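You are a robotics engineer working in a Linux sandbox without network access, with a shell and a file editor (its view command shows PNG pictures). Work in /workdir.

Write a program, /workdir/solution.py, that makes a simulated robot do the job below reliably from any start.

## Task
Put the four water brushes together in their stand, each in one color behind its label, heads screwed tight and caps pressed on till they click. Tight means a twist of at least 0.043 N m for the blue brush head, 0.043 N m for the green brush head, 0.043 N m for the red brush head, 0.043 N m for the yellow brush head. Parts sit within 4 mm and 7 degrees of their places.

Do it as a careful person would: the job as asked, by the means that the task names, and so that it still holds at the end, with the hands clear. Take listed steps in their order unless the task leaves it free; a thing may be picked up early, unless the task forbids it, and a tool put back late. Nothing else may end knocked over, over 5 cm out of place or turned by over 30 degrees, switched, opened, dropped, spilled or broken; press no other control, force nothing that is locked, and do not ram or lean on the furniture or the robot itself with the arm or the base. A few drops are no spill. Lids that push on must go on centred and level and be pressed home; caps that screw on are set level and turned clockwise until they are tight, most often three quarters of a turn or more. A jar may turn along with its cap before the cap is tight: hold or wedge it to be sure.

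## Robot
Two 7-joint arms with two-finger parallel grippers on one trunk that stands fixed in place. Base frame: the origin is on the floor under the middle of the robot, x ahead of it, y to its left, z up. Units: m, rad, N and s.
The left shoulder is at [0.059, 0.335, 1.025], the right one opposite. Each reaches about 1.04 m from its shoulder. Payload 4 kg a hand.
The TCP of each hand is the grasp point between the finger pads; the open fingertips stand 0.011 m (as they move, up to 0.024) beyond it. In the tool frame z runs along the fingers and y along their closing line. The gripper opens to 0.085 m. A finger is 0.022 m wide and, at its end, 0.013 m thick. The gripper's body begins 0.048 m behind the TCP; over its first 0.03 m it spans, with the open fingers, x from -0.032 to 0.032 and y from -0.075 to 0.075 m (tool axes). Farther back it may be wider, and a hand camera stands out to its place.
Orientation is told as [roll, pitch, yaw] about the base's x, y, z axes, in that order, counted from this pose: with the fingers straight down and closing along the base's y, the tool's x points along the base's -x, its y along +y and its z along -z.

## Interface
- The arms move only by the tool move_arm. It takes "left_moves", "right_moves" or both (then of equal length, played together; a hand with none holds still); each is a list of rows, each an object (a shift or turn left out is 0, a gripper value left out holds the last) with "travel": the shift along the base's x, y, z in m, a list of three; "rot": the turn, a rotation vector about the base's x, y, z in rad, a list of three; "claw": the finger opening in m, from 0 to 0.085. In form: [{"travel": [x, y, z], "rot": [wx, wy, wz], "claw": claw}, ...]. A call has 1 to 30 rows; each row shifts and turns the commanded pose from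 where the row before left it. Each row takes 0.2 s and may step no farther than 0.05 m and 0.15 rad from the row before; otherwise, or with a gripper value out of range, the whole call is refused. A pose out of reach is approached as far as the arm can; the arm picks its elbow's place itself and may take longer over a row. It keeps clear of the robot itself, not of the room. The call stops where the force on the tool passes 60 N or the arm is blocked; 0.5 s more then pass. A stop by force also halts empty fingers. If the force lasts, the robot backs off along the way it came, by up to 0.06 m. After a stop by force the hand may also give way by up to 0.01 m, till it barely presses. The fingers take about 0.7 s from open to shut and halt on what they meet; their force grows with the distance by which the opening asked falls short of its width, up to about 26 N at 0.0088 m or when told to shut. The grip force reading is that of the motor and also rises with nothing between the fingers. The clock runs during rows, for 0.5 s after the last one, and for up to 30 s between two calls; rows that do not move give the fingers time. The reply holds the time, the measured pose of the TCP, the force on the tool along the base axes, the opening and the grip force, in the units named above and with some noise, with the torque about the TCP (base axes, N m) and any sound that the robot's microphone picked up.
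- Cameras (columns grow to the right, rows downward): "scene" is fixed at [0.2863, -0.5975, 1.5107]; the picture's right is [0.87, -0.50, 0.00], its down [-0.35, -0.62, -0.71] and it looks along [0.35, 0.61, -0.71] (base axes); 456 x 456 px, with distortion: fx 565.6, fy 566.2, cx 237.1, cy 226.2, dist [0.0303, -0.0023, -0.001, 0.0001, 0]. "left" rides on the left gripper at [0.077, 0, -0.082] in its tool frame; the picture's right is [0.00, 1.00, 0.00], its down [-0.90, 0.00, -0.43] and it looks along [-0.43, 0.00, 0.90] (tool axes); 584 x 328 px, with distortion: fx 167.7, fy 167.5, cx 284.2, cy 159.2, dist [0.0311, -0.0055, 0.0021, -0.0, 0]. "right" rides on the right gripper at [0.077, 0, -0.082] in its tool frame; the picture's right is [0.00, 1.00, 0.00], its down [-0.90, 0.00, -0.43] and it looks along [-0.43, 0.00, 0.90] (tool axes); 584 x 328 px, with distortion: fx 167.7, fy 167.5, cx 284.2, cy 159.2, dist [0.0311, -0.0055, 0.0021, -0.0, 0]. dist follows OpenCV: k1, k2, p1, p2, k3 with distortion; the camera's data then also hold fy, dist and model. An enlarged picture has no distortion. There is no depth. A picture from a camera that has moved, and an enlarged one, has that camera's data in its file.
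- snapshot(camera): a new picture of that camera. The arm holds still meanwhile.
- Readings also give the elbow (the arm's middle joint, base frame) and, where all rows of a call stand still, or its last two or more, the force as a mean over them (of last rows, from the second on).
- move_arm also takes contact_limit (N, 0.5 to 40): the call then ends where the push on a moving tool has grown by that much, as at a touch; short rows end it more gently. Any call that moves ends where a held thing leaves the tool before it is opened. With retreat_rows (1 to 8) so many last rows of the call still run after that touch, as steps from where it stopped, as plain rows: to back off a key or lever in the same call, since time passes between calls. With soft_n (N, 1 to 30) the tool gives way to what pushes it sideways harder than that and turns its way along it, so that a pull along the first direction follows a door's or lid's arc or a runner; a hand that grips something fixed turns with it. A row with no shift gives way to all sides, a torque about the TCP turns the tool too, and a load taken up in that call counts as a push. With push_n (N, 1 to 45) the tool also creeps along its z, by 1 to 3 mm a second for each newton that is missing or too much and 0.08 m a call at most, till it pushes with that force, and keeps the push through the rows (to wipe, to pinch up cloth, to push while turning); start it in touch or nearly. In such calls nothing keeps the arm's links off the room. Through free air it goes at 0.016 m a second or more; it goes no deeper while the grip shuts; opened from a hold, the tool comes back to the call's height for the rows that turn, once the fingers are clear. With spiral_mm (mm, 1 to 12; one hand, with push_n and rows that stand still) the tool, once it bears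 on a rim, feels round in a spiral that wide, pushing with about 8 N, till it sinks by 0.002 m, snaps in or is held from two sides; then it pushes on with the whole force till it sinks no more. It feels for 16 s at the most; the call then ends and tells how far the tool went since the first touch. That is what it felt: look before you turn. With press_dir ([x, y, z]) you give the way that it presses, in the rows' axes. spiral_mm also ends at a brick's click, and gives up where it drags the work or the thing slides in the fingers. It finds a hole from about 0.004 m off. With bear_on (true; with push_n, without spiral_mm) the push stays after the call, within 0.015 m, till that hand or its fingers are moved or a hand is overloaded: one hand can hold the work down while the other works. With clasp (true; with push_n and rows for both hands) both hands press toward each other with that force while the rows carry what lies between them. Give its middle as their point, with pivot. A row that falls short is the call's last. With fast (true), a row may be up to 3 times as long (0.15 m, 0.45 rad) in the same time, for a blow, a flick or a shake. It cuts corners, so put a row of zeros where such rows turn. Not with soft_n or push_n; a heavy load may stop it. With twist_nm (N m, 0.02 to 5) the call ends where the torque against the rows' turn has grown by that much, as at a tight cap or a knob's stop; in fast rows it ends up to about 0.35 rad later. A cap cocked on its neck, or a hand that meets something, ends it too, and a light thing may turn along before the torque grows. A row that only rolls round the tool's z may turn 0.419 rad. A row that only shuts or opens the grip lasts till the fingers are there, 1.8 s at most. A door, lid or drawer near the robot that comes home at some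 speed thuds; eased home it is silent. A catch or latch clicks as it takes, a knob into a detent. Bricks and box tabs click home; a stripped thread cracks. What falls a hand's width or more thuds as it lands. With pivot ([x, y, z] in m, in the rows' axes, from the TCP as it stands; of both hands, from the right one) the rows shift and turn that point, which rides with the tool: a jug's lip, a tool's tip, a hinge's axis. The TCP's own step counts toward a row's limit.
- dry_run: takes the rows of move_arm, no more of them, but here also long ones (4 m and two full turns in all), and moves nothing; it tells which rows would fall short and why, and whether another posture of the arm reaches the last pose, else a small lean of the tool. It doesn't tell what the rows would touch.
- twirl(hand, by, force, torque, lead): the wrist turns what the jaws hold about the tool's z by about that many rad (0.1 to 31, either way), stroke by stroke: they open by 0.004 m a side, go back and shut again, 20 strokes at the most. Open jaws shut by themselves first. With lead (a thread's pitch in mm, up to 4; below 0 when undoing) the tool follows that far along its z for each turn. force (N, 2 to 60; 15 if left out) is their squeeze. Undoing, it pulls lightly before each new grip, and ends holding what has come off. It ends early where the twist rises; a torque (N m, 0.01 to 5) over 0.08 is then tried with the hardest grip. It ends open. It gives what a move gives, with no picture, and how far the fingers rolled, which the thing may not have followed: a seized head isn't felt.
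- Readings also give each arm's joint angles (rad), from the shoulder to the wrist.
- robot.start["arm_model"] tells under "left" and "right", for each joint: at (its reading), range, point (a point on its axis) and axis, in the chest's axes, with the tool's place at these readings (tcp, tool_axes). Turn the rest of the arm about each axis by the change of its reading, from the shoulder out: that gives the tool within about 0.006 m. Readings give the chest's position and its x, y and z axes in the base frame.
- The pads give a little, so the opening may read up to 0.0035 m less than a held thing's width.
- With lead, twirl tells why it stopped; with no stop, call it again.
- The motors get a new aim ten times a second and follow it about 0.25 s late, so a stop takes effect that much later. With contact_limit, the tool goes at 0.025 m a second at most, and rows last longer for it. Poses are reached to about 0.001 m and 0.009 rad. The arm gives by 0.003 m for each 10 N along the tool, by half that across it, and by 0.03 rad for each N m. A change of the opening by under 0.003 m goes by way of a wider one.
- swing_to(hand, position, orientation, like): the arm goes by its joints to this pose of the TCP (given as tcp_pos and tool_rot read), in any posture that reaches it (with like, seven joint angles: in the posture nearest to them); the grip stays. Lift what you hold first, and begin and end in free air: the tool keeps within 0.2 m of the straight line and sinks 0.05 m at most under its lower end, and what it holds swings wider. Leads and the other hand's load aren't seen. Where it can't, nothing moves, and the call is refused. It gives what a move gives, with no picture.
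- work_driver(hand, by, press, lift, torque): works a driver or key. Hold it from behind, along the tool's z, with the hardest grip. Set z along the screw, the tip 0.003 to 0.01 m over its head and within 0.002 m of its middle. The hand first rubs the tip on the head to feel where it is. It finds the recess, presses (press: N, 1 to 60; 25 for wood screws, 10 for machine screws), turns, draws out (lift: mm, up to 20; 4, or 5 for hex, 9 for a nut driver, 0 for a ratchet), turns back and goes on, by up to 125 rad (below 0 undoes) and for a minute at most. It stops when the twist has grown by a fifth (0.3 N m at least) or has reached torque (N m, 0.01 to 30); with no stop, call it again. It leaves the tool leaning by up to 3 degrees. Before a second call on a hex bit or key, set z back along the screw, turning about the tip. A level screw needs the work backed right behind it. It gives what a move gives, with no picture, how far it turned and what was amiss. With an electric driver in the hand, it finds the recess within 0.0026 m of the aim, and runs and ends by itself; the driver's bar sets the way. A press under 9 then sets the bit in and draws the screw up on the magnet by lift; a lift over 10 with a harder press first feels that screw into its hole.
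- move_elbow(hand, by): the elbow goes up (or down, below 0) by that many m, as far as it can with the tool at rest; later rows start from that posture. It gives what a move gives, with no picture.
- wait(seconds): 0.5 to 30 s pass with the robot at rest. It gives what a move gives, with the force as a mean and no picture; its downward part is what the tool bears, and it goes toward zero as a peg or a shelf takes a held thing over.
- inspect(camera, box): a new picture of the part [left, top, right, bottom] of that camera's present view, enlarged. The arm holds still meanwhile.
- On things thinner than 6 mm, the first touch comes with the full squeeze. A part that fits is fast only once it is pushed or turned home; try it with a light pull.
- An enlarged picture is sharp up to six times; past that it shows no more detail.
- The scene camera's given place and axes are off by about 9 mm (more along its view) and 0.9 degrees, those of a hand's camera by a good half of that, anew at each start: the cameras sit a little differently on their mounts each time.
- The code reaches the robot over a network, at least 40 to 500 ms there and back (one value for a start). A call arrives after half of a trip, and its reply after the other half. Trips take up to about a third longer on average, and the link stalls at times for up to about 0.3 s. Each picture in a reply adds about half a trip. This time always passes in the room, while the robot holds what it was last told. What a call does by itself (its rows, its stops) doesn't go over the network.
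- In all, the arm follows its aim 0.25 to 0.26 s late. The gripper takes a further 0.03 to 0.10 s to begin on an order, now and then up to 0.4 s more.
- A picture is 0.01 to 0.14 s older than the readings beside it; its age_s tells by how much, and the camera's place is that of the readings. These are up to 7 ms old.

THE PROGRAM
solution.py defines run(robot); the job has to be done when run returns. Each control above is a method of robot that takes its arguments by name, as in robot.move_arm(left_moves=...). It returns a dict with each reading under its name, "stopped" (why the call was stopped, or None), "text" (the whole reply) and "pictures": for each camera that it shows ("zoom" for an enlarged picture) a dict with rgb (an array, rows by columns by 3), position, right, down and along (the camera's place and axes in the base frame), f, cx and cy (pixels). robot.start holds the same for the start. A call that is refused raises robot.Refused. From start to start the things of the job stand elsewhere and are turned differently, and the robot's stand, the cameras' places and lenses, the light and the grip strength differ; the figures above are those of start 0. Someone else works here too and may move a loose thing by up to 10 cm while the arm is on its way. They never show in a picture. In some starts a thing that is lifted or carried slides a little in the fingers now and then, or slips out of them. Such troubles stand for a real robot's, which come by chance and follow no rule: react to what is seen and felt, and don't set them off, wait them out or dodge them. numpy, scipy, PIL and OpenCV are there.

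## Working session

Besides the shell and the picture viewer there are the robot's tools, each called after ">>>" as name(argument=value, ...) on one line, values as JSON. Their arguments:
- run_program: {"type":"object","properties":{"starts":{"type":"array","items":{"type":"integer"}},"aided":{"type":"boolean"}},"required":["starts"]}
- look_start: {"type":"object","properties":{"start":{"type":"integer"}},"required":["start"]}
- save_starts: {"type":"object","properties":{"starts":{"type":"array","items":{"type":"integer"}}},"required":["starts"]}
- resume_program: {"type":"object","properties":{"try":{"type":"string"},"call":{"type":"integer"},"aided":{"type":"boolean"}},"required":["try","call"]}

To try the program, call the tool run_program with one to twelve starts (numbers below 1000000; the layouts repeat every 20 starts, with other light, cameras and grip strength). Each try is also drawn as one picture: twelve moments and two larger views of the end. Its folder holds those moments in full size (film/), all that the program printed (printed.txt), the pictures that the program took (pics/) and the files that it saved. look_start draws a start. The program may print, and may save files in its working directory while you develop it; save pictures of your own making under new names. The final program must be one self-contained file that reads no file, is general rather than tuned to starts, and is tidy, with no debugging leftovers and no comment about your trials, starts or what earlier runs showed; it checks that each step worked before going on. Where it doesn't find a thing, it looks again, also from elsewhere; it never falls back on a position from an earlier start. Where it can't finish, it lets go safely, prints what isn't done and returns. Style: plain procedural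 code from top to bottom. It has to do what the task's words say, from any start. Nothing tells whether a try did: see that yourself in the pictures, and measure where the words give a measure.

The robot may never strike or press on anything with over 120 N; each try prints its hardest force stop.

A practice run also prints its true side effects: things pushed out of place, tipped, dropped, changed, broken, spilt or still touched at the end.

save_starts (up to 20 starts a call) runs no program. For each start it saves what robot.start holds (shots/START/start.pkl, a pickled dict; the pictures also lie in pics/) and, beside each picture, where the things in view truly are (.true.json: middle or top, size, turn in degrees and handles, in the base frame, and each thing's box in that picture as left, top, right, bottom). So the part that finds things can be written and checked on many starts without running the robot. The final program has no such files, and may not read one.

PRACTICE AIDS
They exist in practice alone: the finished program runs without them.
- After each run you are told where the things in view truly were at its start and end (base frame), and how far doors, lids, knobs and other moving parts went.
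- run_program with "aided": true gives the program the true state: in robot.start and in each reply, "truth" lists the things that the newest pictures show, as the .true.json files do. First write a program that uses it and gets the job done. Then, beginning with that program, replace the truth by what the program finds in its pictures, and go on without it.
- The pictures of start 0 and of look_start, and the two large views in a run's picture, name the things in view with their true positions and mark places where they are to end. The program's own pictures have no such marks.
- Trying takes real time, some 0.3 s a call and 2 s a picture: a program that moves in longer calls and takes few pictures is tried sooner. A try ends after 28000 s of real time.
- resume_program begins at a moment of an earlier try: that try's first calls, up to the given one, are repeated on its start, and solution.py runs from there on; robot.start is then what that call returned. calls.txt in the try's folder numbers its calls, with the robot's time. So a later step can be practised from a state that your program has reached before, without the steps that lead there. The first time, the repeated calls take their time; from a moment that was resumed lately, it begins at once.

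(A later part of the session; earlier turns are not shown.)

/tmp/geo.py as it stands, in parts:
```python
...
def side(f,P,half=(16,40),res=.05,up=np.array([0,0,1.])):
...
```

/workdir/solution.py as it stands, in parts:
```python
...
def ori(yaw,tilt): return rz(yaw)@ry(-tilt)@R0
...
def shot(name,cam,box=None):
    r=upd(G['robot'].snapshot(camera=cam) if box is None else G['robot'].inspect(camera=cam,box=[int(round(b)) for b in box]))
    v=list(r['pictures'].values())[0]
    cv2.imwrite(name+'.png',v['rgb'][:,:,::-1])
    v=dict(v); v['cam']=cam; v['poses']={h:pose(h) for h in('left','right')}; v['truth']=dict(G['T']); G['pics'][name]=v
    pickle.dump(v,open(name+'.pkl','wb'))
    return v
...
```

View /workdir/v/a.png

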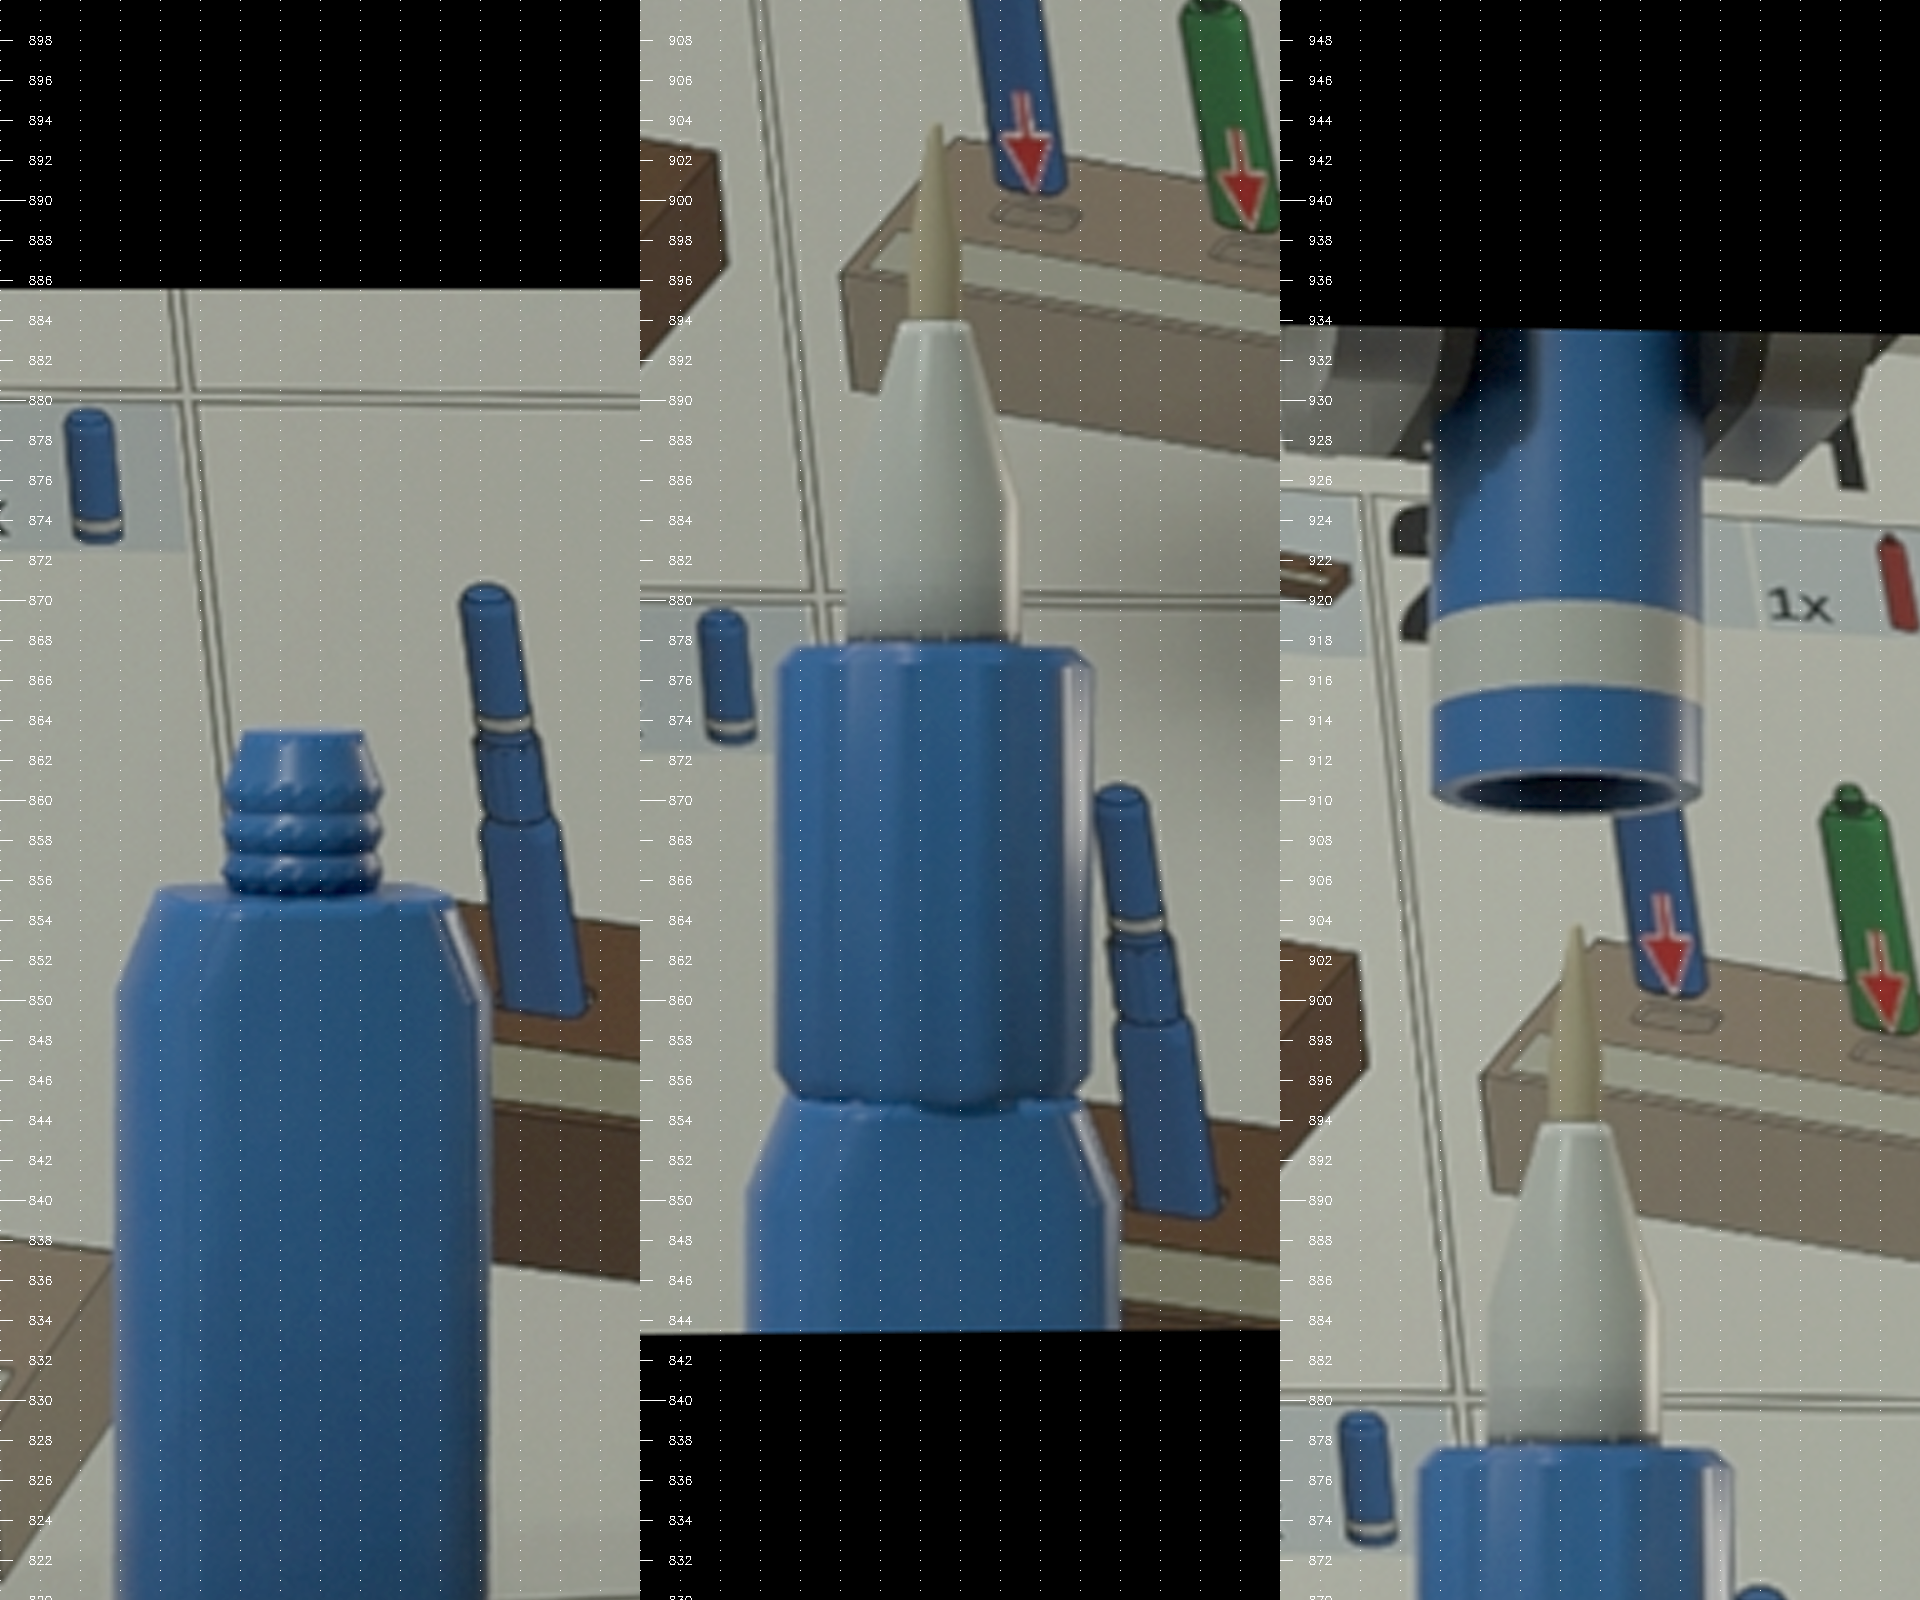

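```bash
mkdir -p /workdir/src; cd /workdir/src; cat > a_base.py <<'E'
"""Puts four water brushes together in their stand: all barrels, then all heads, then all caps.

One hand carries a part while the other hand's camera watches from the side. Things are found by
fitting the outlines of their shapes to their colour in the pictures. A pose is a pair
(position, rotation matrix) in the base frame; angles are in degrees.
"""
import itertools

import cv2
import numpy as np
from scipy.ndimage import uniform_filter1d
from scipy.spatial.transform import Rotation

MM = 0.001
UP = np.array([0.0, 0.0, 1.0])
KINDS = ("barrel", "head", "cap")
CARRIER = {"barrel": "left", "head": "right", "cap": "right"}
OTHER = {"left": "right", "right": "left"}
SIDE = {"left": 1, "right": -1}

# Hue, hue tolerance and least saturation of each colour.
COLOURS = {"blue": (212, 24, 0.32), "green": (134, 26, 0.34), "red": (2, 13, 0.45), "yellow": (52, 12, 0.54)}

# A part is a stack of convex pieces (coloured or not, rings); a ring is (height, half width,
# half depth, corner radius) in mm. A part's origin is the middle of its bottom end.
SHAPES = {
    "barrel": [(True, [(0, 8, 5.5, 2.6), (1.2, 9, 6.5, 3.6), (77, 9, 6.5, 3.6), (82, 7.3, 5.3, 3)]),
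               (True, [(82, 3.8, 3.8, 3.8), (87.2, 3.8, 3.8, 3.8), (90, 3, 3, 3)])],
    "head": [(True, [(0, 6.9, 6.9, 6.9), (1.2, 7.9, 7.9, 7.9), (21.5, 7.9, 7.9, 7.9), (22.5, 6.9, 6.9, 6.9)]),
             (False, [(22.5, 4.3, 4.3, 4.3), (30, 4.3, 4.3, 4.3), (38.7, 1.8, 1.8, 1.8)])],
    "cap": [(True, [(0, 6.75, 6.75, 6.75), (4.5, 6.75, 6.75, 6.75)]),
            (False, [(4.5, 6.75, 6.75, 6.75), (8.8, 6.75, 6.75, 6.75)]),
            (True, [(8.8, 6.75, 6.75, 6.75), (40.5, 6.75, 6.75, 6.75), (42, 5.5, 5.5, 5.5)])],
}
LENGTH = {"barrel": 90 * MM, "head": 54 * MM, "cap": 42 * MM}
WIDTH = {"barrel": 18 * MM, "head": 16 * MM, "cap": 13.5 * MM}
SEAT = {"barrel": 0.0, "head": 82 * MM, "cap": 104 * MM}
PITCH = 2 * MM
TIGHT = 0.043

# The stand's frame has its origin in the middle of its top, x along the row and y toward the holes.
STAND_SIZE = np.array([250, 100, 42]) * MM
SLOTS = np.array([-90, -30, 30, 90]) * MM
LABEL = (24 * MM, 6.5 * MM, 2 * MM)
LABEL_Y, HOLE_Y, HOLE_DEPTH = -27 * MM, 7.5 * MM, 30 * MM
BOARD = 8 * MM

UPPER_ARM, FOREARM, HAND_LENGTH = 0.4208, 0.3143, 0.3095
CAMERA_PLACE = np.array([0.077, 0.0, -0.082])
CAMERA_AXES = np.array([[0, 1, 0], [-0.9026, 0, -0.4305], [-0.4305, 0, 0.9026]]).T

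ROBOT = {}
READINGS = {}
MOUNT = {}
SKEW = {}
LOAD = {}
SCENE = {}
LOOSE = []
BUILT = {}


class Setback(Exception):
    """A step did not come out as it should."""


# ---------------------------------------------------------------- geometry

def turn(axis, degrees):
    return Rotation.from_rotvec(np.radians(degrees) * np.asarray(axis, float)).as_matrix()


def rotvec(rotation):
    return Rotation.from_matrix(rotation).as_rotvec()


def degrees_between(a, b):
    return np.degrees(np.arccos(np.clip(a @ b / np.linalg.norm(a) / np.linalg.norm(b), -1, 1)))


def azimuth(vector):
    return np.degrees(np.arctan2(vector[1], vector[0]))


def direction(bearing, elevation=0.0):
    a, e = np.radians([bearing, elevation])
    return np.array([np.cos(e) * np.cos(a), np.cos(e) * np.sin(a), np.sin(e)])


def wrap(degrees):
    return (degrees + 180) % 360 - 180


def attitude(yaw, tilt):
    """Tool rotation with level jaws; at yaw 0 a positive tilt points the fingers forward."""
    across, fingers = direction(yaw + 90), direction(yaw, tilt - 90)
    return np.column_stack([np.cross(across, fingers), across, fingers])


def yaw_of(rotation):
    return azimuth(rotation[:, 1]) - 90


def place(pose, points):
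    return pose[0] + np.asarray(points) @ pose[1].T


def compose(a, b):
    return place(a, b[0]), a[1] @ b[1]


def inverse(pose):
    return -pose[0] @ pose[1], pose[1].T


def shifted(pose, shift):
    return pose[0] + shift, pose[1]


def ring(height, half_width, half_depth, corner):
    angles = np.radians(np.arange(6, 360, 12))
    rays = np.column_stack([np.cos(angles), np.sin(angles)])
    outline = np.sign(rays) * [half_width - corner, half_depth - corner] + corner * rays
    return np.column_stack([outline, np.full(len(rays), height)])


def body(kinds):
    """The pieces of one part, or of several as they sit on each other."""
    return [(coloured, MM * np.vstack([ring(*r) for r in rings]) + (SEAT[kind] - SEAT[kinds[0]]) * UP)
            for kind in kinds for coloured, rings in SHAPES[kind]]


def label_body(colour):
    return [(True, ring(0, *LABEL) + [SCENE["slots"][colour], LABEL_Y, 0])]


def socket(colour):
    """The pose of a barrel that stands upright in this colour's hole."""
    return compose(SCENE["stand"], (np.array([SCENE["slots"][colour], HOLE_Y, -HOLE_DEPTH]), np.eye(3)))

E
cat > b_motion.py <<'E'

# ---------------------------------------------------------------- the hands and the room they need

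def call(control, **arguments):
    try:
        reply = getattr(ROBOT["link"], control)(**arguments)
    except ROBOT["link"].Refused as refusal:
        raise Setback(f"{control} was refused: {refusal}")
    READINGS.update(reply)
    return reply


def tool_pose(hand):
    rotation = Rotation.from_euler("xyz", READINGS[hand + "_tool_rot"]).as_matrix() @ attitude(0, 0)
    return np.array(READINGS[hand + "_tcp_pos"]) - SKEW[hand], rotation


def fingertip(opening):
    return 0.0237 - 0.0127 * (max(opening, 0) / 0.085) ** 2.3


def hand_boxes(opening):
    """Boxes (lower corner, upper corner) in the tool frame that enclose the hand."""
    half, tip = opening / 2, fingertip(opening)
    finger = np.array([[[-0.011, half, tip - 0.0375], [0.011, half + 0.0075, tip]],
                       [[-0.011, half + 0.005, tip - 0.045], [0.011, half + 0.014, tip - 0.006]],
                       [[-0.0195, half, -0.06], [0.0195, half + 0.034, tip - 0.042]]])
    mirrored = finger.copy()
    mirrored[:, :, 1] = -finger[:, ::-1, 1]
    rest = [[[-0.032, -0.06, -0.078], [0.032, 0.06, -0.048]],
            [[-0.04, -0.06, -0.15], [0.04, 0.06, -0.078]],
            [[0.058, -0.02, -0.12], [0.108, 0.02, -0.068]],
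            [[-0.047, -0.048, -0.22], [0.085, 0.048, -0.15]],
            [[-0.047, -0.047, -0.35], [0.047, 0.047, -0.22]]]
    return np.concatenate([finger, mirrored, rest])


def box_corners(boxes):
    return np.array([list(itertools.product(*box.T)) for box in boxes])


def column(pose, length, radius):
    """Balls (x, y, z, radius) that fill a rod."""
    points = place(pose, np.outer(np.linspace(0, length, int(length / 0.008) + 2), UP))
    return np.column_stack([points, np.full(len(points), radius)])


def hand_balls(pose):
    balls = np.array([[0, 0, 0.005, 0.025], [0, 0.02, -0.04, 0.035], [0, -0.02, -0.04, 0.035],
                      [0.083, 0, -0.094, 0.03], [0.05, 0, -0.185, 0.05]]
                     + [[0, 0, z, 0.055] for z in np.arange(-0.08, -0.36, -0.04)])
    return np.column_stack([place(pose, balls[:, :3]), balls[:, 3]])


def obstacles(skip=None):
    """Balls that fill the stand, the brushes in it and the loose parts."""
    balls = [np.array([[0.0, 0.0, 0.0, 0.0]])]
    if "stand" in SCENE:
        top = [(x, y, -0.008) for x in np.linspace(-0.119, 0.119, 21) for y in np.linspace(-0.044, 0.044, 8)]
        balls.append(np.column_stack([place(SCENE["stand"], top), np.full(len(top), 0.008)]))
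        for colour, count in BUILT.items():
            if count and colour != skip:
                kind = KINDS[count - 1]
                balls.append(column(socket(colour), SEAT[kind] + LENGTH[kind] - 0.008, 0.009))
    for part in LOOSE:
        if part is not skip:
            balls.append(column(part["pose"], LENGTH[part["kind"]] - 0.006, WIDTH[part["kind"]] / 2))
    return np.vstack(balls)


def clearance(pose, boxes, balls):
    local = place(inverse(pose), balls[:, :3])[:, None]
    beyond = np.maximum(boxes[:, 0] - local, local - boxes[:, 1])
    distance = np.linalg.norm(np.maximum(beyond, 0), axis=2) + np.minimum(beyond.max(axis=2), 0)
    return (distance.min(axis=1) - balls[:, 3]).min()


def bulk(hand, opening=None):
    """The hand's boxes with one more for the part in it."""
    boxes = hand_boxes(READINGS[hand + "_width"] if opening is None else opening)
    if LOAD[hand] is None:
        return boxes
    ends = place(LOAD[hand]["grip"], [0 * UP, LENGTH[LOAD[hand]["kind"]] * UP])
    return np.concatenate([boxes, [[ends.min(axis=0) - 0.007, ends.max(axis=0) + 0.007]]])


def lowest(rotation, boxes):
    return np.minimum(boxes[:, 0] * rotation[2], boxes[:, 1] * rotation[2]).sum(axis=1).min()


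def wrist_from_shoulder(hand, pose):
    return pose[0] - HAND_LENGTH * pose[1][:, 2] - ROBOT[hand + " shoulder"]


def winding(hand, pose):
    """How far the wrist is rolled away from its end stop, from 0 to 360."""
    return SIDE[hand] * (yaw_of(pose[1]) - azimuth(wrist_from_shoulder(hand, pose))) % 360


def in_reach(hand, pose):
    wrist = wrist_from_shoulder(hand, pose)
    span = np.linalg.norm(wrist)
    if not 0.29 < span < 0.718 or not 20 < winding(hand, pose) < 340:
        return False
    droop = np.arccos((span ** 2 + FOREARM ** 2 - UPPER_ARM ** 2) / (2 * span * FOREARM))
    forearm = direction(azimuth(wrist), np.degrees(np.arcsin(wrist[2] / span) - droop))
    return degrees_between(forearm, pose[1][:, 2]) < 110


def drawn_into_reach(hand, pose):
    wrist = wrist_from_shoulder(hand, pose)
    level = np.linalg.norm(wrist[:2])
    near, far = np.sqrt(np.maximum(np.array([0.3, 0.712]) ** 2 - wrist[2] ** 2, 0.04))
    return shifted(pose, (np.clip(level, near, far) - level) * direction(azimuth(wrist)))


# ---------------------------------------------------------------- moving

def rows_through(poses):
    return [{"travel": (b[0] - a[0]).tolist(), "rot": rotvec(b[1] @ a[1].T).tolist()}
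            for a, b in zip(poses, poses[1:])]


def line(start, goal, step=0.04, swivel=0.14):
    shift, spin = goal[0] - start[0], rotvec(goal[1] @ start[1].T)
    count = int(max(np.linalg.norm(shift) / step, np.linalg.norm(spin) / swivel)) + 1
    return [(start[0] + s * shift, Rotation.from_rotvec(s * spin).as_matrix() @ start[1])
            for s in np.linspace(0, 1, count + 1)]


def play(hand, rows, may_stop=False, **options):
    """Plays rows; a lost part or a stop that was not foreseen is a setback."""
    for first in range(0, len(rows), 30):
        reply = call("move_arm", **{hand + "_moves": rows[first:first + 30]}, **options)
        part = LOAD[hand]
        if part is not None and reply[hand + "_width"] < WIDTH[part["kind"]] - 6 * MM:
            LOAD[hand] = None
            SCENE["fell at"] = tool_pose(hand)[0]
            raise Setback(f"the {part['colour']} {part['kind']} left the fingers")
        if reply["stopped"]:
            if not may_stop:
                raise Setback(reply["stopped"])
            break
    return reply


def move_to(hand, goal, step=0.04, **options):
    return play(hand, rows_through(line(tool_pose(hand), goal, step)), **options)


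def move_by(hand, shift, step=0.04, **options):
    return move_to(hand, shifted(tool_pose(hand), shift), step, **options)


def set_opening(hand, opening):
    if opening > 0:
        LOAD[hand] = None
    call("move_arm", **{hand + "_moves": [{"claw": opening}]})


def settle(hand, goal, tolerance, tries=6):
    """Creeps up on a pose; the arm overshoots small corrections, so each takes out only a share."""
    for _ in range(tries):
        now = tool_pose(hand)
        miss, spin = goal[0] - now[0], rotvec(goal[1] @ now[1].T)
        weighted = np.linalg.norm(miss * [1, 1, 0.4])
        askew = np.linalg.norm(spin) > 0.012
        if weighted < tolerance and not askew:
            return
        share = 0.75 if weighted > 1.5 * MM else 0.5
        move_to(hand, (now[0] + share * miss, Rotation.from_rotvec(0.6 * askew * spin).as_matrix() @ now[1]))


def crossing(hand, goal, swivel, floor, boxes):
    """Poses from above the tool to above the goal, with all of the hand higher than the floor."""
    start = tool_pose(hand)
    lean = rotvec(start[1].T @ turn(UP, -swivel) @ goal[1])
    amount = np.radians(abs(swivel)) + np.linalg.norm(lean)
    count = int(max(np.linalg.norm(goal[0] - start[0]) / 0.06, amount / 0.33)) + 2
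    poses = []
    for s in np.linspace(0, 1, count + 1):
        s -= 0.3 * np.sin(2 * np.pi * s) / (2 * np.pi)
        rotation = turn(UP, s * swivel) @ start[1] @ Rotation.from_rotvec(s * lean).as_matrix()
        position = start[0] + s * (goal[0] - start[0])
        position[2] = max(position[2], floor - lowest(rotation, boxes))
        poses.append(drawn_into_reach(hand, (position, rotation)))
    return poses


def passable(hand, poses):
    kept = np.unique(np.linspace(0, len(poses) - 1, 31).round().astype(int))
    reply = call("dry_run", **{hand + "_moves": rows_through([poses[k] for k in kept])})
    return "fall short" not in reply["text"]


def travel(hand, goal, then=(), skip=None):
    """Goes up, across and down to the goal, if the arm can also go on to the poses in 'then'."""
    start, boxes, balls = tool_pose(hand), bulk(hand), obstacles(skip)
    swivel = (SIDE[hand] * (winding(hand, goal) - winding(hand, start))
              + wrap(azimuth(wrist_from_shoulder(hand, goal)) - azimuth(wrist_from_shoulder(hand, start))))
    for swivel in (swivel, swivel - np.copysign(360, swivel)):
        for floor in SCENE["table"] + np.arange(0.045, 0.22, 0.015):
            way = crossing(hand, goal, swivel, floor, boxes)
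            between = [line(a, b, 0.02, 0.12)[1:] for a, b in zip(way, way[1:])]
            if all(clearance(pose, boxes, balls) > 0.01 for pose in itertools.chain(*between)):
                break
        if passable(hand, [start, *way, goal, *then]):
            break
    else:
        return False
    if np.linalg.norm(way[0][0] - start[0]) > 3 * MM:
        move_to(hand, way[0])
    play(hand, rows_through([tool_pose(hand)] + way[1:]), fast=True)
    if np.linalg.norm(way[-1][0] - goal[0]) > 3 * MM:
        move_to(hand, goal, 0.03)
    now = tool_pose(hand)
    if np.linalg.norm(now[0] - goal[0]) > 0.015 or np.linalg.norm(rotvec(now[1] @ goal[1].T)) > 0.1:
        raise Setback(f"the {hand} hand fell short of where it was sent")
    return True


def park(hand):
    travel(hand, (np.array([0.42, 0.36 * SIDE[hand], SCENE["table"] + 0.26]), attitude(120 * SIDE[hand], 0)))

E
cat > c_vision.py <<'E'

# ---------------------------------------------------------------- pictures

def camera_pose(hand, tool):
    mount = MOUNT[hand]
    nominal = compose(tool, (CAMERA_PLACE, CAMERA_AXES))
    return compose(nominal, (mount[:3], Rotation.from_rotvec(mount[3:6]).as_matrix()))


def eye(view, mount=None):
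    mount = MOUNT[view["hand"]] if mount is None else mount
    return compose(view["told"], (mount[:3], Rotation.from_rotvec(mount[3:6]).as_matrix()))


def project(view, points, mount=None):
    mount = MOUNT[view["hand"]] if mount is None else mount
    local = place(inverse(eye(view, mount)), points)
    return view["centre"] + view["f"] * (1 + mount[6]) * local[..., :2] / np.maximum(local[..., 2:], 0.004)


def on_level(view, pixel, height):
    """Where the ray through a pixel meets the level plane at this height."""
    origin, axes = eye(view)
    ray = axes @ np.append((pixel - view["centre"]) / (view["f"] * (1 + MOUNT[view["hand"]][6])), 1)
    return origin + ray * (height - origin[2]) / min(ray[2], -1e-3)


def pixels_per_metre(view, point):
    return view["f"] / max(place(inverse(eye(view)), point)[2], 0.02)


def make_view(hand, shot, hands):
    axes = np.column_stack([shot["right"], shot["down"], shot["along"]])
    smooth = cv2.GaussianBlur(shot["rgb"].astype(np.float32), (0, 0), 0.8)
    hue, saturation, value = cv2.split(cv2.cvtColor(smooth, cv2.COLOR_RGB2HSV))
    vivid = np.clip((saturation * value - 3) / 4, 0, 1)
    paint = {colour: vivid * np.clip((spread - abs(wrap(hue - middle))) / 5 + 0.5, 0, 1)
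             * np.clip((saturation - least) / 0.12 + 0.5, 0, 1)
             for colour, (middle, spread, least) in COLOURS.items()}
    return {"hand": hand, "told": (np.array(shot["position"]), Rotation.from_matrix(axes).as_matrix()),
            "f": shot["f"], "centre": np.array([shot["cx"], shot["cy"]]), "smooth": smooth, "paint": paint,
            "wood": (abs(hue - 24) < 20) & (saturation > 0.3), "glare": value > 245, "hands": hands}


def picture(hand, points, margin):
    """An enlarged picture of these points and a margin around them."""
    lens = ROBOT["link"].start["pictures"][hand]
    size = np.array(lens["rgb"].shape[1::-1])
    around = np.reshape(points, (-1, 1, 3)) + margin * np.vstack([np.eye(3), -np.eye(3)])
    local = place(inverse(camera_pose(hand, tool_pose(hand))), around.reshape(-1, 3))
    pixels = np.clip([lens["cx"], lens["cy"]] + lens["f"] * local[:, :2] / np.maximum(local[:, 2:], 0.02), 0, size)
    half = size * max((np.ptp(pixels, axis=0) / size).max(), 1 / 5.8) / 2
    middle = np.clip((pixels.min(axis=0) + pixels.max(axis=0)) / 2, half, size - half)
    box = [int(round(edge)) for edge in (*(middle - half), *(middle + half))]
    hands = np.vstack([place(tool_pose(h), box_corners(hand_boxes(READINGS[h + "_width"])[:7])) for h in SIDE])
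    return make_view(hand, call("inspect", camera=hand, box=box)["pictures"]["zoom"], hands)


def look(hand, point, bearing, elevation, distance, others=None, leeway=30):
    """Brings the hand's camera to about this bearing, elevation and distance from the point."""
    boxes = bulk(hand)
    balls = np.vstack([obstacles()] + [hand_balls(pose) for pose in others or [tool_pose(OTHER[hand])]])
    start = tool_pose(hand)
    wound = winding(hand, start)
    rotations = np.array([attitude(yaw, tilt) for yaw in range(0, 360, 15) for tilt in range(-50, 61, 10)])
    options = []
    for aside, higher, farther in itertools.product(np.linspace(-leeway, leeway, 5), (0, 12, 24), (0, 0.04, 0.08)):
        outward = direction(bearing + aside, elevation + higher)
        sight = -outward @ rotations @ CAMERA_AXES
        across, down = (sight[:, :2] / np.maximum(sight[:, 2:], 0.01)).T
        for k in np.flatnonzero((abs(across) < 0.7) & (down > -0.65) & (down < -0.1)):
            pose = (point + (distance + farther) * outward - rotations[k] @ CAMERA_PLACE, rotations[k])
            if pose[0][2] + lowest(pose[1], boxes) > SCENE["table"] + 0.05 and in_reach(hand, pose):
                cost = (abs(aside) / leeway + higher / 14 + farther / 0.05 + across[k] ** 2 + (down[k] + 0.3) ** 2
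                        + abs(winding(hand, pose) - wound) / 200 + degrees_between(-UP, pose[1][:, 2]) / 100)
                options.append((cost, pose))
    options.sort(key=lambda option: option[0])
    clear = (pose for _, pose in options if clearance(pose, boxes, balls) > 0.022)
    if not any(travel(hand, pose) for pose in itertools.islice(clear, 12)):
        raise Setback(f"the {hand} camera finds no place to look from")


# ---------------------------------------------------------------- fitting outlines

def sample(image, pixels):
    pixels = np.asarray(pixels, np.float32)
    grid = pixels.reshape(-1, 1, 2) if pixels.ndim == 2 else pixels
    values = cv2.remap(image, grid[..., 0], grid[..., 1], cv2.INTER_LINEAR, borderMode=cv2.BORDER_REPLICATE)
    return values[:, 0] if pixels.ndim == 2 else values


def fill(mask, pixels, value):
    hull = cv2.convexHull(np.clip(pixels, -3000, 3000).astype(np.float32))
    cv2.fillConvexPoly(mask, np.round(hull * 16).astype(np.int32), value, shift=4)


def draw(view, pieces, pixels):
    """An image of the body: 1 where its colour shows, 2 where another piece does, 3 where a hand hides it."""
    origin = eye(view)[0]
    mask = np.zeros(view["glare"].shape, np.uint8)
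    ranges = [np.linalg.norm(points.mean(axis=0) - origin) for _, points in pieces]
    for k in np.argsort(ranges)[::-1]:
        fill(mask, pixels[k], 1 if pieces[k][0] else 2)
    for corners in view["hands"]:
        ahead = place(inverse(eye(view)), corners)[:, 2].min() > 0.01
        if ahead and np.linalg.norm(corners.mean(axis=0) - origin) < np.mean(ranges) + 0.004:
            fill(mask, project(view, corners), 3)
    mask[:3], mask[-3:], mask[:, :3], mask[:, -3:] = 3, 3, 3, 3
    return mask


def mask_at(mask, pixels):
    columns, rows = np.clip(np.round(pixels).astype(int), 0, np.array(mask.shape[::-1]) - 1).T
    return mask[rows, columns]


def outline(mask, pixels, wanted=1):
    """Spots on the visible outline, as a matrix that blends the corners, with outward normals."""
    corners = np.vstack(pixels)
    blends, normals, first = [], [], 0
    for piece in pixels:
        hull = first + cv2.convexHull(piece.astype(np.float32), returnPoints=False)[:, 0]
        first += len(piece)
        edges = corners[np.roll(hull, -1)] - corners[hull]
        lengths = np.linalg.norm(edges, axis=1) + 1e-9
        along = np.arange(0, lengths.sum(), max(2.5, lengths.sum() / 150))
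        k = np.searchsorted(np.cumsum(lengths), along, side="right")
        share = 1 - (np.cumsum(lengths)[k] - along) / lengths[k]
        blend = np.zeros((len(k), len(corners)))
        blend[np.arange(len(k)), hull[k]] = 1 - share
        blend[np.arange(len(k)), np.roll(hull, -1)[k]] += share
        blends.append(blend)
        normals.append(edges[k][:, ::-1] * [1, -1] / lengths[k, None])
    blends, normals = np.vstack(blends), np.vstack(normals)
    ahead, behind = (mask_at(mask, blends @ corners + step * normals) for step in (1.8, -1.8))
    kept = ((ahead == wanted) != (behind == wanted)) & (ahead != 3) & (behind != 3)
    return blends[kept], (normals * np.where(behind == wanted, 1, -1)[:, None])[kept]


def find_edges(view, colour, spots, normals, scale, reach):
    """How far along each normal the colour's edge lies, in pixels, and how sure that is."""
    inner, outer = int(max(2, 1.8 * MM * scale)), int(max(2, MM * scale))
    reach = max(reach * scale, 0.6)
    half = int(2.5 * reach) + inner + 3
    steps = np.arange(-half, half + 1)
    probes = spots[:, None] + steps[:, None] * normals[:, None]
    slope = np.linalg.norm(np.gradient(sample(view["smooth"], probes), axis=1), axis=2)
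    before, after = np.roll(slope, 1, axis=1), np.roll(slope, -1, axis=1)
    weight = (slope >= before) * (slope > after) * slope ** 2 / (slope ** 2 + 12)
    if colour:
        paint = sample(view["paint"][colour], probes)
        inside = np.roll(uniform_filter1d(paint, inner, axis=1), (inner + 1) // 2, axis=1)
        outside = np.roll(uniform_filter1d(paint, outer, axis=1), -(outer // 2 + 2), axis=1)
        weight *= np.clip(2.5 * inside - 0.2, 0, 1) * (1 - outside) ** 2
    found = steps + np.clip(0.5 * (after - before) / (2 * slope - before - after + 1e-6), -0.5, 0.5)
    weight *= np.exp(-0.5 * (found / reach) ** 2) * (abs(steps) < half - inner)
    total = weight.sum(axis=1) + 1e-9
    return (weight * found).sum(axis=1) / total, total / (total + 0.2)


def fit(jobs, arrange, count, reach):
    """Fits unknowns, each of standard deviation 1, so that bodies cover their colour in the views.

    A job is (view, colour, pieces); arrange(unknowns) gives the bodies' pose and the camera's mount.
    """
    def pixels_at(unknowns):
        pose, mount = arrange(unknowns)
        return [[project(view, place(pose, points), mount) for _, points in pieces] for view, _, pieces in jobs]

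    unknowns = np.zeros(count)
    for reach in np.geomspace(reach, 0.18 * MM, 4 + int(2.5 * np.log2(reach / (0.18 * MM)))):
        pose = arrange(unknowns)[0]
        now = pixels_at(unknowns)
        nudged = [pixels_at(unknowns + 0.01 * step) for step in np.eye(count)]
        stiffness, pull = np.eye(count), -unknowns
        for k, (view, colour, pieces) in enumerate(jobs):
            pieces = [(coloured, place(pose, points)) for coloured, points in pieces]
            blends, normals = outline(draw(view, pieces, now[k]), now[k])
            if len(blends) < 5:
                continue
            corners, scale = np.vstack(now[k]), pixels_per_metre(view, pieces[0][1].mean(axis=0))
            offsets, weights = find_edges(view, colour, blends @ corners, normals, scale, reach)
            slopes = np.column_stack([(blends @ (np.vstack(other[k]) - corners) * normals).sum(axis=1) / 0.01
                                      for other in nudged])
            weights *= min(1, 25 / len(weights)) / (0.3 ** 2 + (0.3 * reach * scale) ** 2)
            stiffness = stiffness + slopes.T @ (weights[:, None] * slopes)
            pull = pull + slopes.T @ (weights * offsets)
        unknowns = unknowns + np.linalg.solve(stiffness, pull)
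    return arrange(unknowns)


def fit_pose(jobs, pose, shifts, turns, reach, pivot=None):
    """Fits a pose that is uncertain by these shifts (m) and these turns (degrees) about the pivot."""
    pivot = pose[0] if pivot is None else pivot
    shifts, turns = np.reshape(shifts, (-1, 3)), np.reshape(turns, (-1, 3))

    def arrange(unknowns):
        spin = turn(unknowns[len(shifts):] @ turns, 1)
        return (pivot + unknowns[:len(shifts)] @ shifts + spin @ (pose[0] - pivot), spin @ pose[1]), None

    return fit(jobs, arrange, len(shifts) + len(turns), reach)[0]


def agreement(view, colour, pieces, pose, wanted=1):
    """From 0 to 1: how well the picture shows this body at this pose."""
    pieces = [(coloured, place(pose, points)) for coloured, points in pieces]
    pixels = [project(view, points) for _, points in pieces]
    mask = draw(view, pieces, pixels)
    mask[view["glare"] & (mask == 1) & (view["paint"][colour] < 0.5)] = 3
    blends, normals = outline(mask, pixels, wanted)
    if len(blends) < 10 or not (mask == wanted).any():
        return 0.0
    scale = pixels_per_metre(view, pieces[0][1].mean(axis=0))
    sure = find_edges(view, colour if wanted == 1 else None, blends @ np.vstack(pixels), normals, scale, 0.3 * MM)[1]
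    share = view["paint"][colour][mask == wanted].mean()
    return min(1, 1.25 * sure.mean()) * (share if wanted == 1 else 1 - share)


def blobs(view, colour, height, thinnest):
    """Patches of a colour as (middle, area, long axis, length), laid onto the level plane at this height."""
    shape = np.array(view["glare"].shape[::-1])
    size = int(np.clip(thinnest * pixels_per_metre(view, on_level(view, shape / 2, height)), 1, 15))
    mask = cv2.morphologyEx((view["paint"][colour] > 0.5).astype(np.uint8), cv2.MORPH_OPEN,
                            cv2.getStructuringElement(cv2.MORPH_ELLIPSE, (size, size)))
    found = []
    for contour in cv2.findContours(mask, cv2.RETR_EXTERNAL, cv2.CHAIN_APPROX_SIMPLE)[0]:
        if cv2.contourArea(contour) > 15:
            hull = np.array([on_level(view, pixel, height)[:2] for pixel in cv2.convexHull(contour)[:, 0]])
            middle, sides, angle = cv2.minAreaRect(hull.astype(np.float32))
            found.append((np.array([*middle, height]), cv2.contourArea(hull.astype(np.float32)),
                          direction(angle + 90 * (sides[1] > sides[0])), max(sides)))
    return found


# ---------------------------------------------------------------- the stand and the cameras

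def stand_agreement(view):
    """The mean agreement of the two labels that show best."""
    return np.mean(sorted(agreement(view, c, label_body(c), SCENE["stand"]) for c in COLOURS)[-2:])


def fit_stand(view, reach):
    jobs = [(view, colour, label_body(colour)) for colour in COLOURS]
    SCENE["stand"] = fit_pose(jobs, SCENE["stand"], reach * np.eye(3)[:2], 4 * UP, reach)


def spot_stand(view):
    """Looks for the row of four labels with the wooden top behind it, and reads their order."""
    height = SCENE["table"] + STAND_SIZE[2]
    marks = [(colour, middle) for colour in COLOURS for middle, _, _, length in blobs(view, colour, height, 4 * MM)
             if 0.025 < length < 0.07]
    patch = np.array([(x, LABEL_Y + y, 0) for x in np.linspace(-0.02, 0.02, 5) for y in (-0.002, 0.002)])
    top = np.array([(x, y, 0) for x in np.linspace(-0.115, 0.115, 12) for y in (-0.005, 0.025, 0.04)])
    orders = [tuple(SCENE["slots"])] if "slots" in SCENE else list(itertools.permutations(COLOURS))
    best = (3.1, None, None)
    for (first, a), (second, b) in itertools.permutations(marks, 2):
        for i, j in itertools.combinations(range(4), 2):
            if first == second or abs(np.linalg.norm(b - a) / (SLOTS[j] - SLOTS[i]) - 1) > 0.15:
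                continue
            rotation = turn(UP, azimuth(b - a))
            pose = ((a + b) / 2 - rotation @ [(SLOTS[i] + SLOTS[j]) / 2, LABEL_Y, 0], rotation)
            labels = [project(view, place(pose, patch + [slot, 0, 0])) for slot in SLOTS]
            shown = {colour: [sample(view["paint"][colour], label).mean() for label in labels] for colour in COLOURS}
            wood = mask_at(view["wood"], project(view, place(pose, top))).mean()
            for order in orders:
                score = sum(shown[colour][k] for k, colour in enumerate(order)) + wood
                if score > best[0]:
                    best = (score, pose, order)
    if best[1] is not None:
        SCENE["stand"], SCENE["slots"] = best[1], dict(zip(best[2], SLOTS))
    return best[1] is not None


def find_stand(hand):
    """Looks down on the table from one place after another until the stand shows."""
    for x, y in ((0.5, 0), (0.56, 0.08), (0.42, -0.05), (0.52, 0.25), (0.52, -0.25)):
        position = np.array([x, y + 0.05 * SIDE[hand], SCENE["table"] + 0.32])
        if travel(hand, (position, attitude(10 * SIDE[hand], 15))):
            area = [(x + ahead, y + aside, SCENE["table"]) for ahead in (-0.08, 0.24) for aside in (-0.2, 0.2)]
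            if spot_stand(picture(hand, area, 0.0)):
                return
    raise Setback("the stand is not to be seen")


def calibration_views(hand):
    views, skews = [], []
    for yaw, tilt, distance in ((20, 35, 0.2), (100, -22, 0.22), (170, -35, 0.19), (180, 0, 0.25), (265, 45, 0.19)):
        rotation = attitude(yaw * SIDE[hand], tilt)
        labels = place(SCENE["stand"], [(slot, LABEL_Y, 0) for slot in SLOTS])
        sight = rotation @ CAMERA_AXES @ [0, -0.33, 0.94]
        position = labels.mean(axis=0) - distance * sight - rotation @ CAMERA_PLACE
        position[2] = max(position[2], SCENE["table"] + 0.09 - lowest(rotation, bulk(hand)))
        if travel(hand, drawn_into_reach(hand, (position, rotation))):
            call("wait", seconds=0.5)
            views.append(picture(hand, labels, 0.035))
            skews.append(place(tool_pose(hand), CAMERA_PLACE) - views[-1]["told"][0])
    return views, skews


def calibrate(hand):
    """Finds how the camera sits on its hand from views of the labels from several sides."""
    for _ in range(3):
        views, skews = calibration_views(hand)
        stand = SCENE["stand"]

        def arrange(unknowns):
            pose = (stand[0] + unknowns[:3] * [0.01, 0.01, 0.005], turn(UP, 3 * unknowns[3]) @ stand[1])
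            return pose, unknowns[4:] * [0.005, 0.005, 0.005, 0.008, 0.008, 0.008, 0.006]

        jobs = [(view, colour, label_body(colour)) for view in views for colour in COLOURS]
        SCENE["stand"], MOUNT[hand] = fit(jobs, arrange, 11, 9 * MM)
        if len(views) >= 4 and min(stand_agreement(view) for view in views) > 0.5:
            SKEW[hand] = SKEW[hand] + np.mean(skews, axis=0)
            SCENE["table"] = SCENE["stand"][0][2] - STAND_SIZE[2]
            return
        MOUNT[hand] = np.zeros(7)
        find_stand(hand)
    raise Setback(f"the {hand} camera could not be calibrated")

E
cat > z_collect.py <<'E'

def begin(robot):
    ROBOT["link"] = robot
    READINGS.update(robot.start)
    SCENE.clear(); LOOSE.clear()
    SCENE["table"] = 0.76
    BUILT.update(dict.fromkeys(COLOURS, 0))
    for hand in SIDE:
        shoulder = robot.start["arm_model"][hand]["point"][1]
        ROBOT[hand + " shoulder"] = robot.start["chest position"] + shoulder @ np.array(robot.start["chest axes"])
        MOUNT[hand], SKEW[hand], LOAD[hand] = np.zeros(7), np.zeros(3), None

def run(robot):
    begin(robot)
    park('right')
    find_stand('left')
    for hand in SIDE:
        try:
            global stand_agreement
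            old=stand_agreement; stand_agreement=lambda v:(print('agree',round(old(v),2)),1)[1]
            calibrate(hand); stand_agreement=old
        except Setback as e: print('SETBACK',e)
        print(hand,'mount',1000*MOUNT[hand],'skew',1000*SKEW[hand],'stand',SCENE['stand'][0],azimuth(SCENE['stand'][1][:,0]))
        c=np.array([SCENE['stand'][0][0]-.01,SCENE['stand'][0][1]+.3*SIDE[hand],.77])
        look(hand,c,180,62,.3)
        picture(hand,[c+[a,b,0] for a in(-.16,.16) for b in(-.2,.2)],0)
        if hand=='left': park(hand)
E
cat > dev.py <<'E'


# ======================= dev harness (not in the final program)
import pickle, time, traceback, copy
np.set_printoptions(precision=4,suppress=True,linewidth=220)
TRUTH={}; DEV={'n':0,'calls':0}; LOG=open('log.txt','w')
_print=print
def print(*a,**k):
    _print('[%6.1f]'%READINGS.get('time',0),*a,**k); _print('[%6.1f]'%READINGS.get('time',0),'>>',*a,file=LOG,flush=True)
def log(*a): _print('[%6.1f]'%READINGS.get('time',0),*a,file=LOG,flush=True)
_call=call
def call(control,**kw):
    r=_call(control,**kw); DEV['calls']+=1
    for t in r.get('truth',[]) or []: TRUTH[t['name']]=t
    h='left' if 'left_moves' in kw or kw.get('hand')=='left' else 'right' if 'right_moves' in kw or kw.get('hand')=='right' else DEV.get('h','right')
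    DEV['h']=h
    extra=[l for l in r.get('text','').split('\n') if not l.startswith(('left_','right_','chest','time','stopped in')) and 'joints allow' not in l]
    opts={k:(np.round(v,4).tolist() if k=='pivot' else v) for k,v in kw.items() if not k.endswith('_moves')}
    who=[f.name for f in traceback.extract_stack()[:-1] if f.name not in('call','play','move_to','move_by','<genexpr>')][-2:]
    if control in('dry_run','inspect'):
        if control=='inspect' or 'fall short' in r['text']: log(DEV['calls'],control,who,h,opts,str(extra)[:400] if control=='dry_run' else '')
    else:
        p,R=tool_pose(h)
        log(DEV['calls'],control,who,h,len(kw.get(h+'_moves',[])),opts,'p',p,'yaw %.0f tilt %.0f'%(yaw_of(R),np.degrees(np.arcsin(-R[2,0]))),'F',r[h+'_wrist_force'],'M',r[h+'_wrist_torque'],'w',r[h+'_width'],'j',np.round(r[h+'_joint angles'],1).tolist(),('STOP '+r['stopped'][:150]) if r['stopped'] else '',str(extra)[:300] if extra else '')
    return r
_make_view=make_view
def make_view(hand,shot,hands):
    v=_make_view(hand,shot,hands); DEV['n']+=1; v['id']=DEV['n']
    who=[f.name for f in traceback.extract_stack()[:-1] if f.name not in('picture','<genexpr>','<listcomp>')][-1]
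    name='v%03d_%s_%s'%(DEV['n'],who,hand); log('   VIEW',name)
    d=dict(hand=hand,shot={k:x for k,x in shot.items() if k!='rgb'},hands=hands,truth=dict(TRUTH),tools={h:tool_pose(h) for h in SIDE},
           state=dict(MOUNT=MOUNT,SKEW=SKEW,SCENE=SCENE,LOOSE=LOOSE,BUILT=BUILT,LOAD=LOAD),time=READINGS['time'],calls=DEV['calls'])
    pickle.dump(d,open(name+'.pkl','wb')); cv2.imwrite(name+'.png',shot['rgb'][...,::-1])
    return v
_run=run
def run(robot):
    for t in robot.start.get('truth',[]) or []: TRUTH[t['name']]=t
    try: _run(robot)
    finally: log('cpu',time.process_time())
E
cat > ../build.sh <<'E'
#!/bin/bash
# usage: build.sh tail.py... ; builds solution.py from the sources
cd /workdir/src; cat a_base.py b_motion.py c_vision.py "$@" > ../solution.py; python -m py_compile ../solution.py
E
chmod +x ../build.sh; ../build.sh z_collect.py dev.py; cd ..; python - <<'E'
import sys,pickle,numpy as np,os
os.chdir('/tmp'); sys.path.insert(0,'/workdir')
import solution as S, xlib
print(np.abs(S.attitude(33,21)-xlib.ori(33,21)).max())
s=pickle.load(open('/workdir/shots/0/start.pkl','rb')); print(type(s['chest position']),s['arm_model']['left']['point'][1],s['arm_model']['right']['point'][1])
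E
```

```text
2.220446049250313e-16
<class 'list'> [0.0588, 0.3352, 0.0] [0.0601, -0.3354, 0.0]
```

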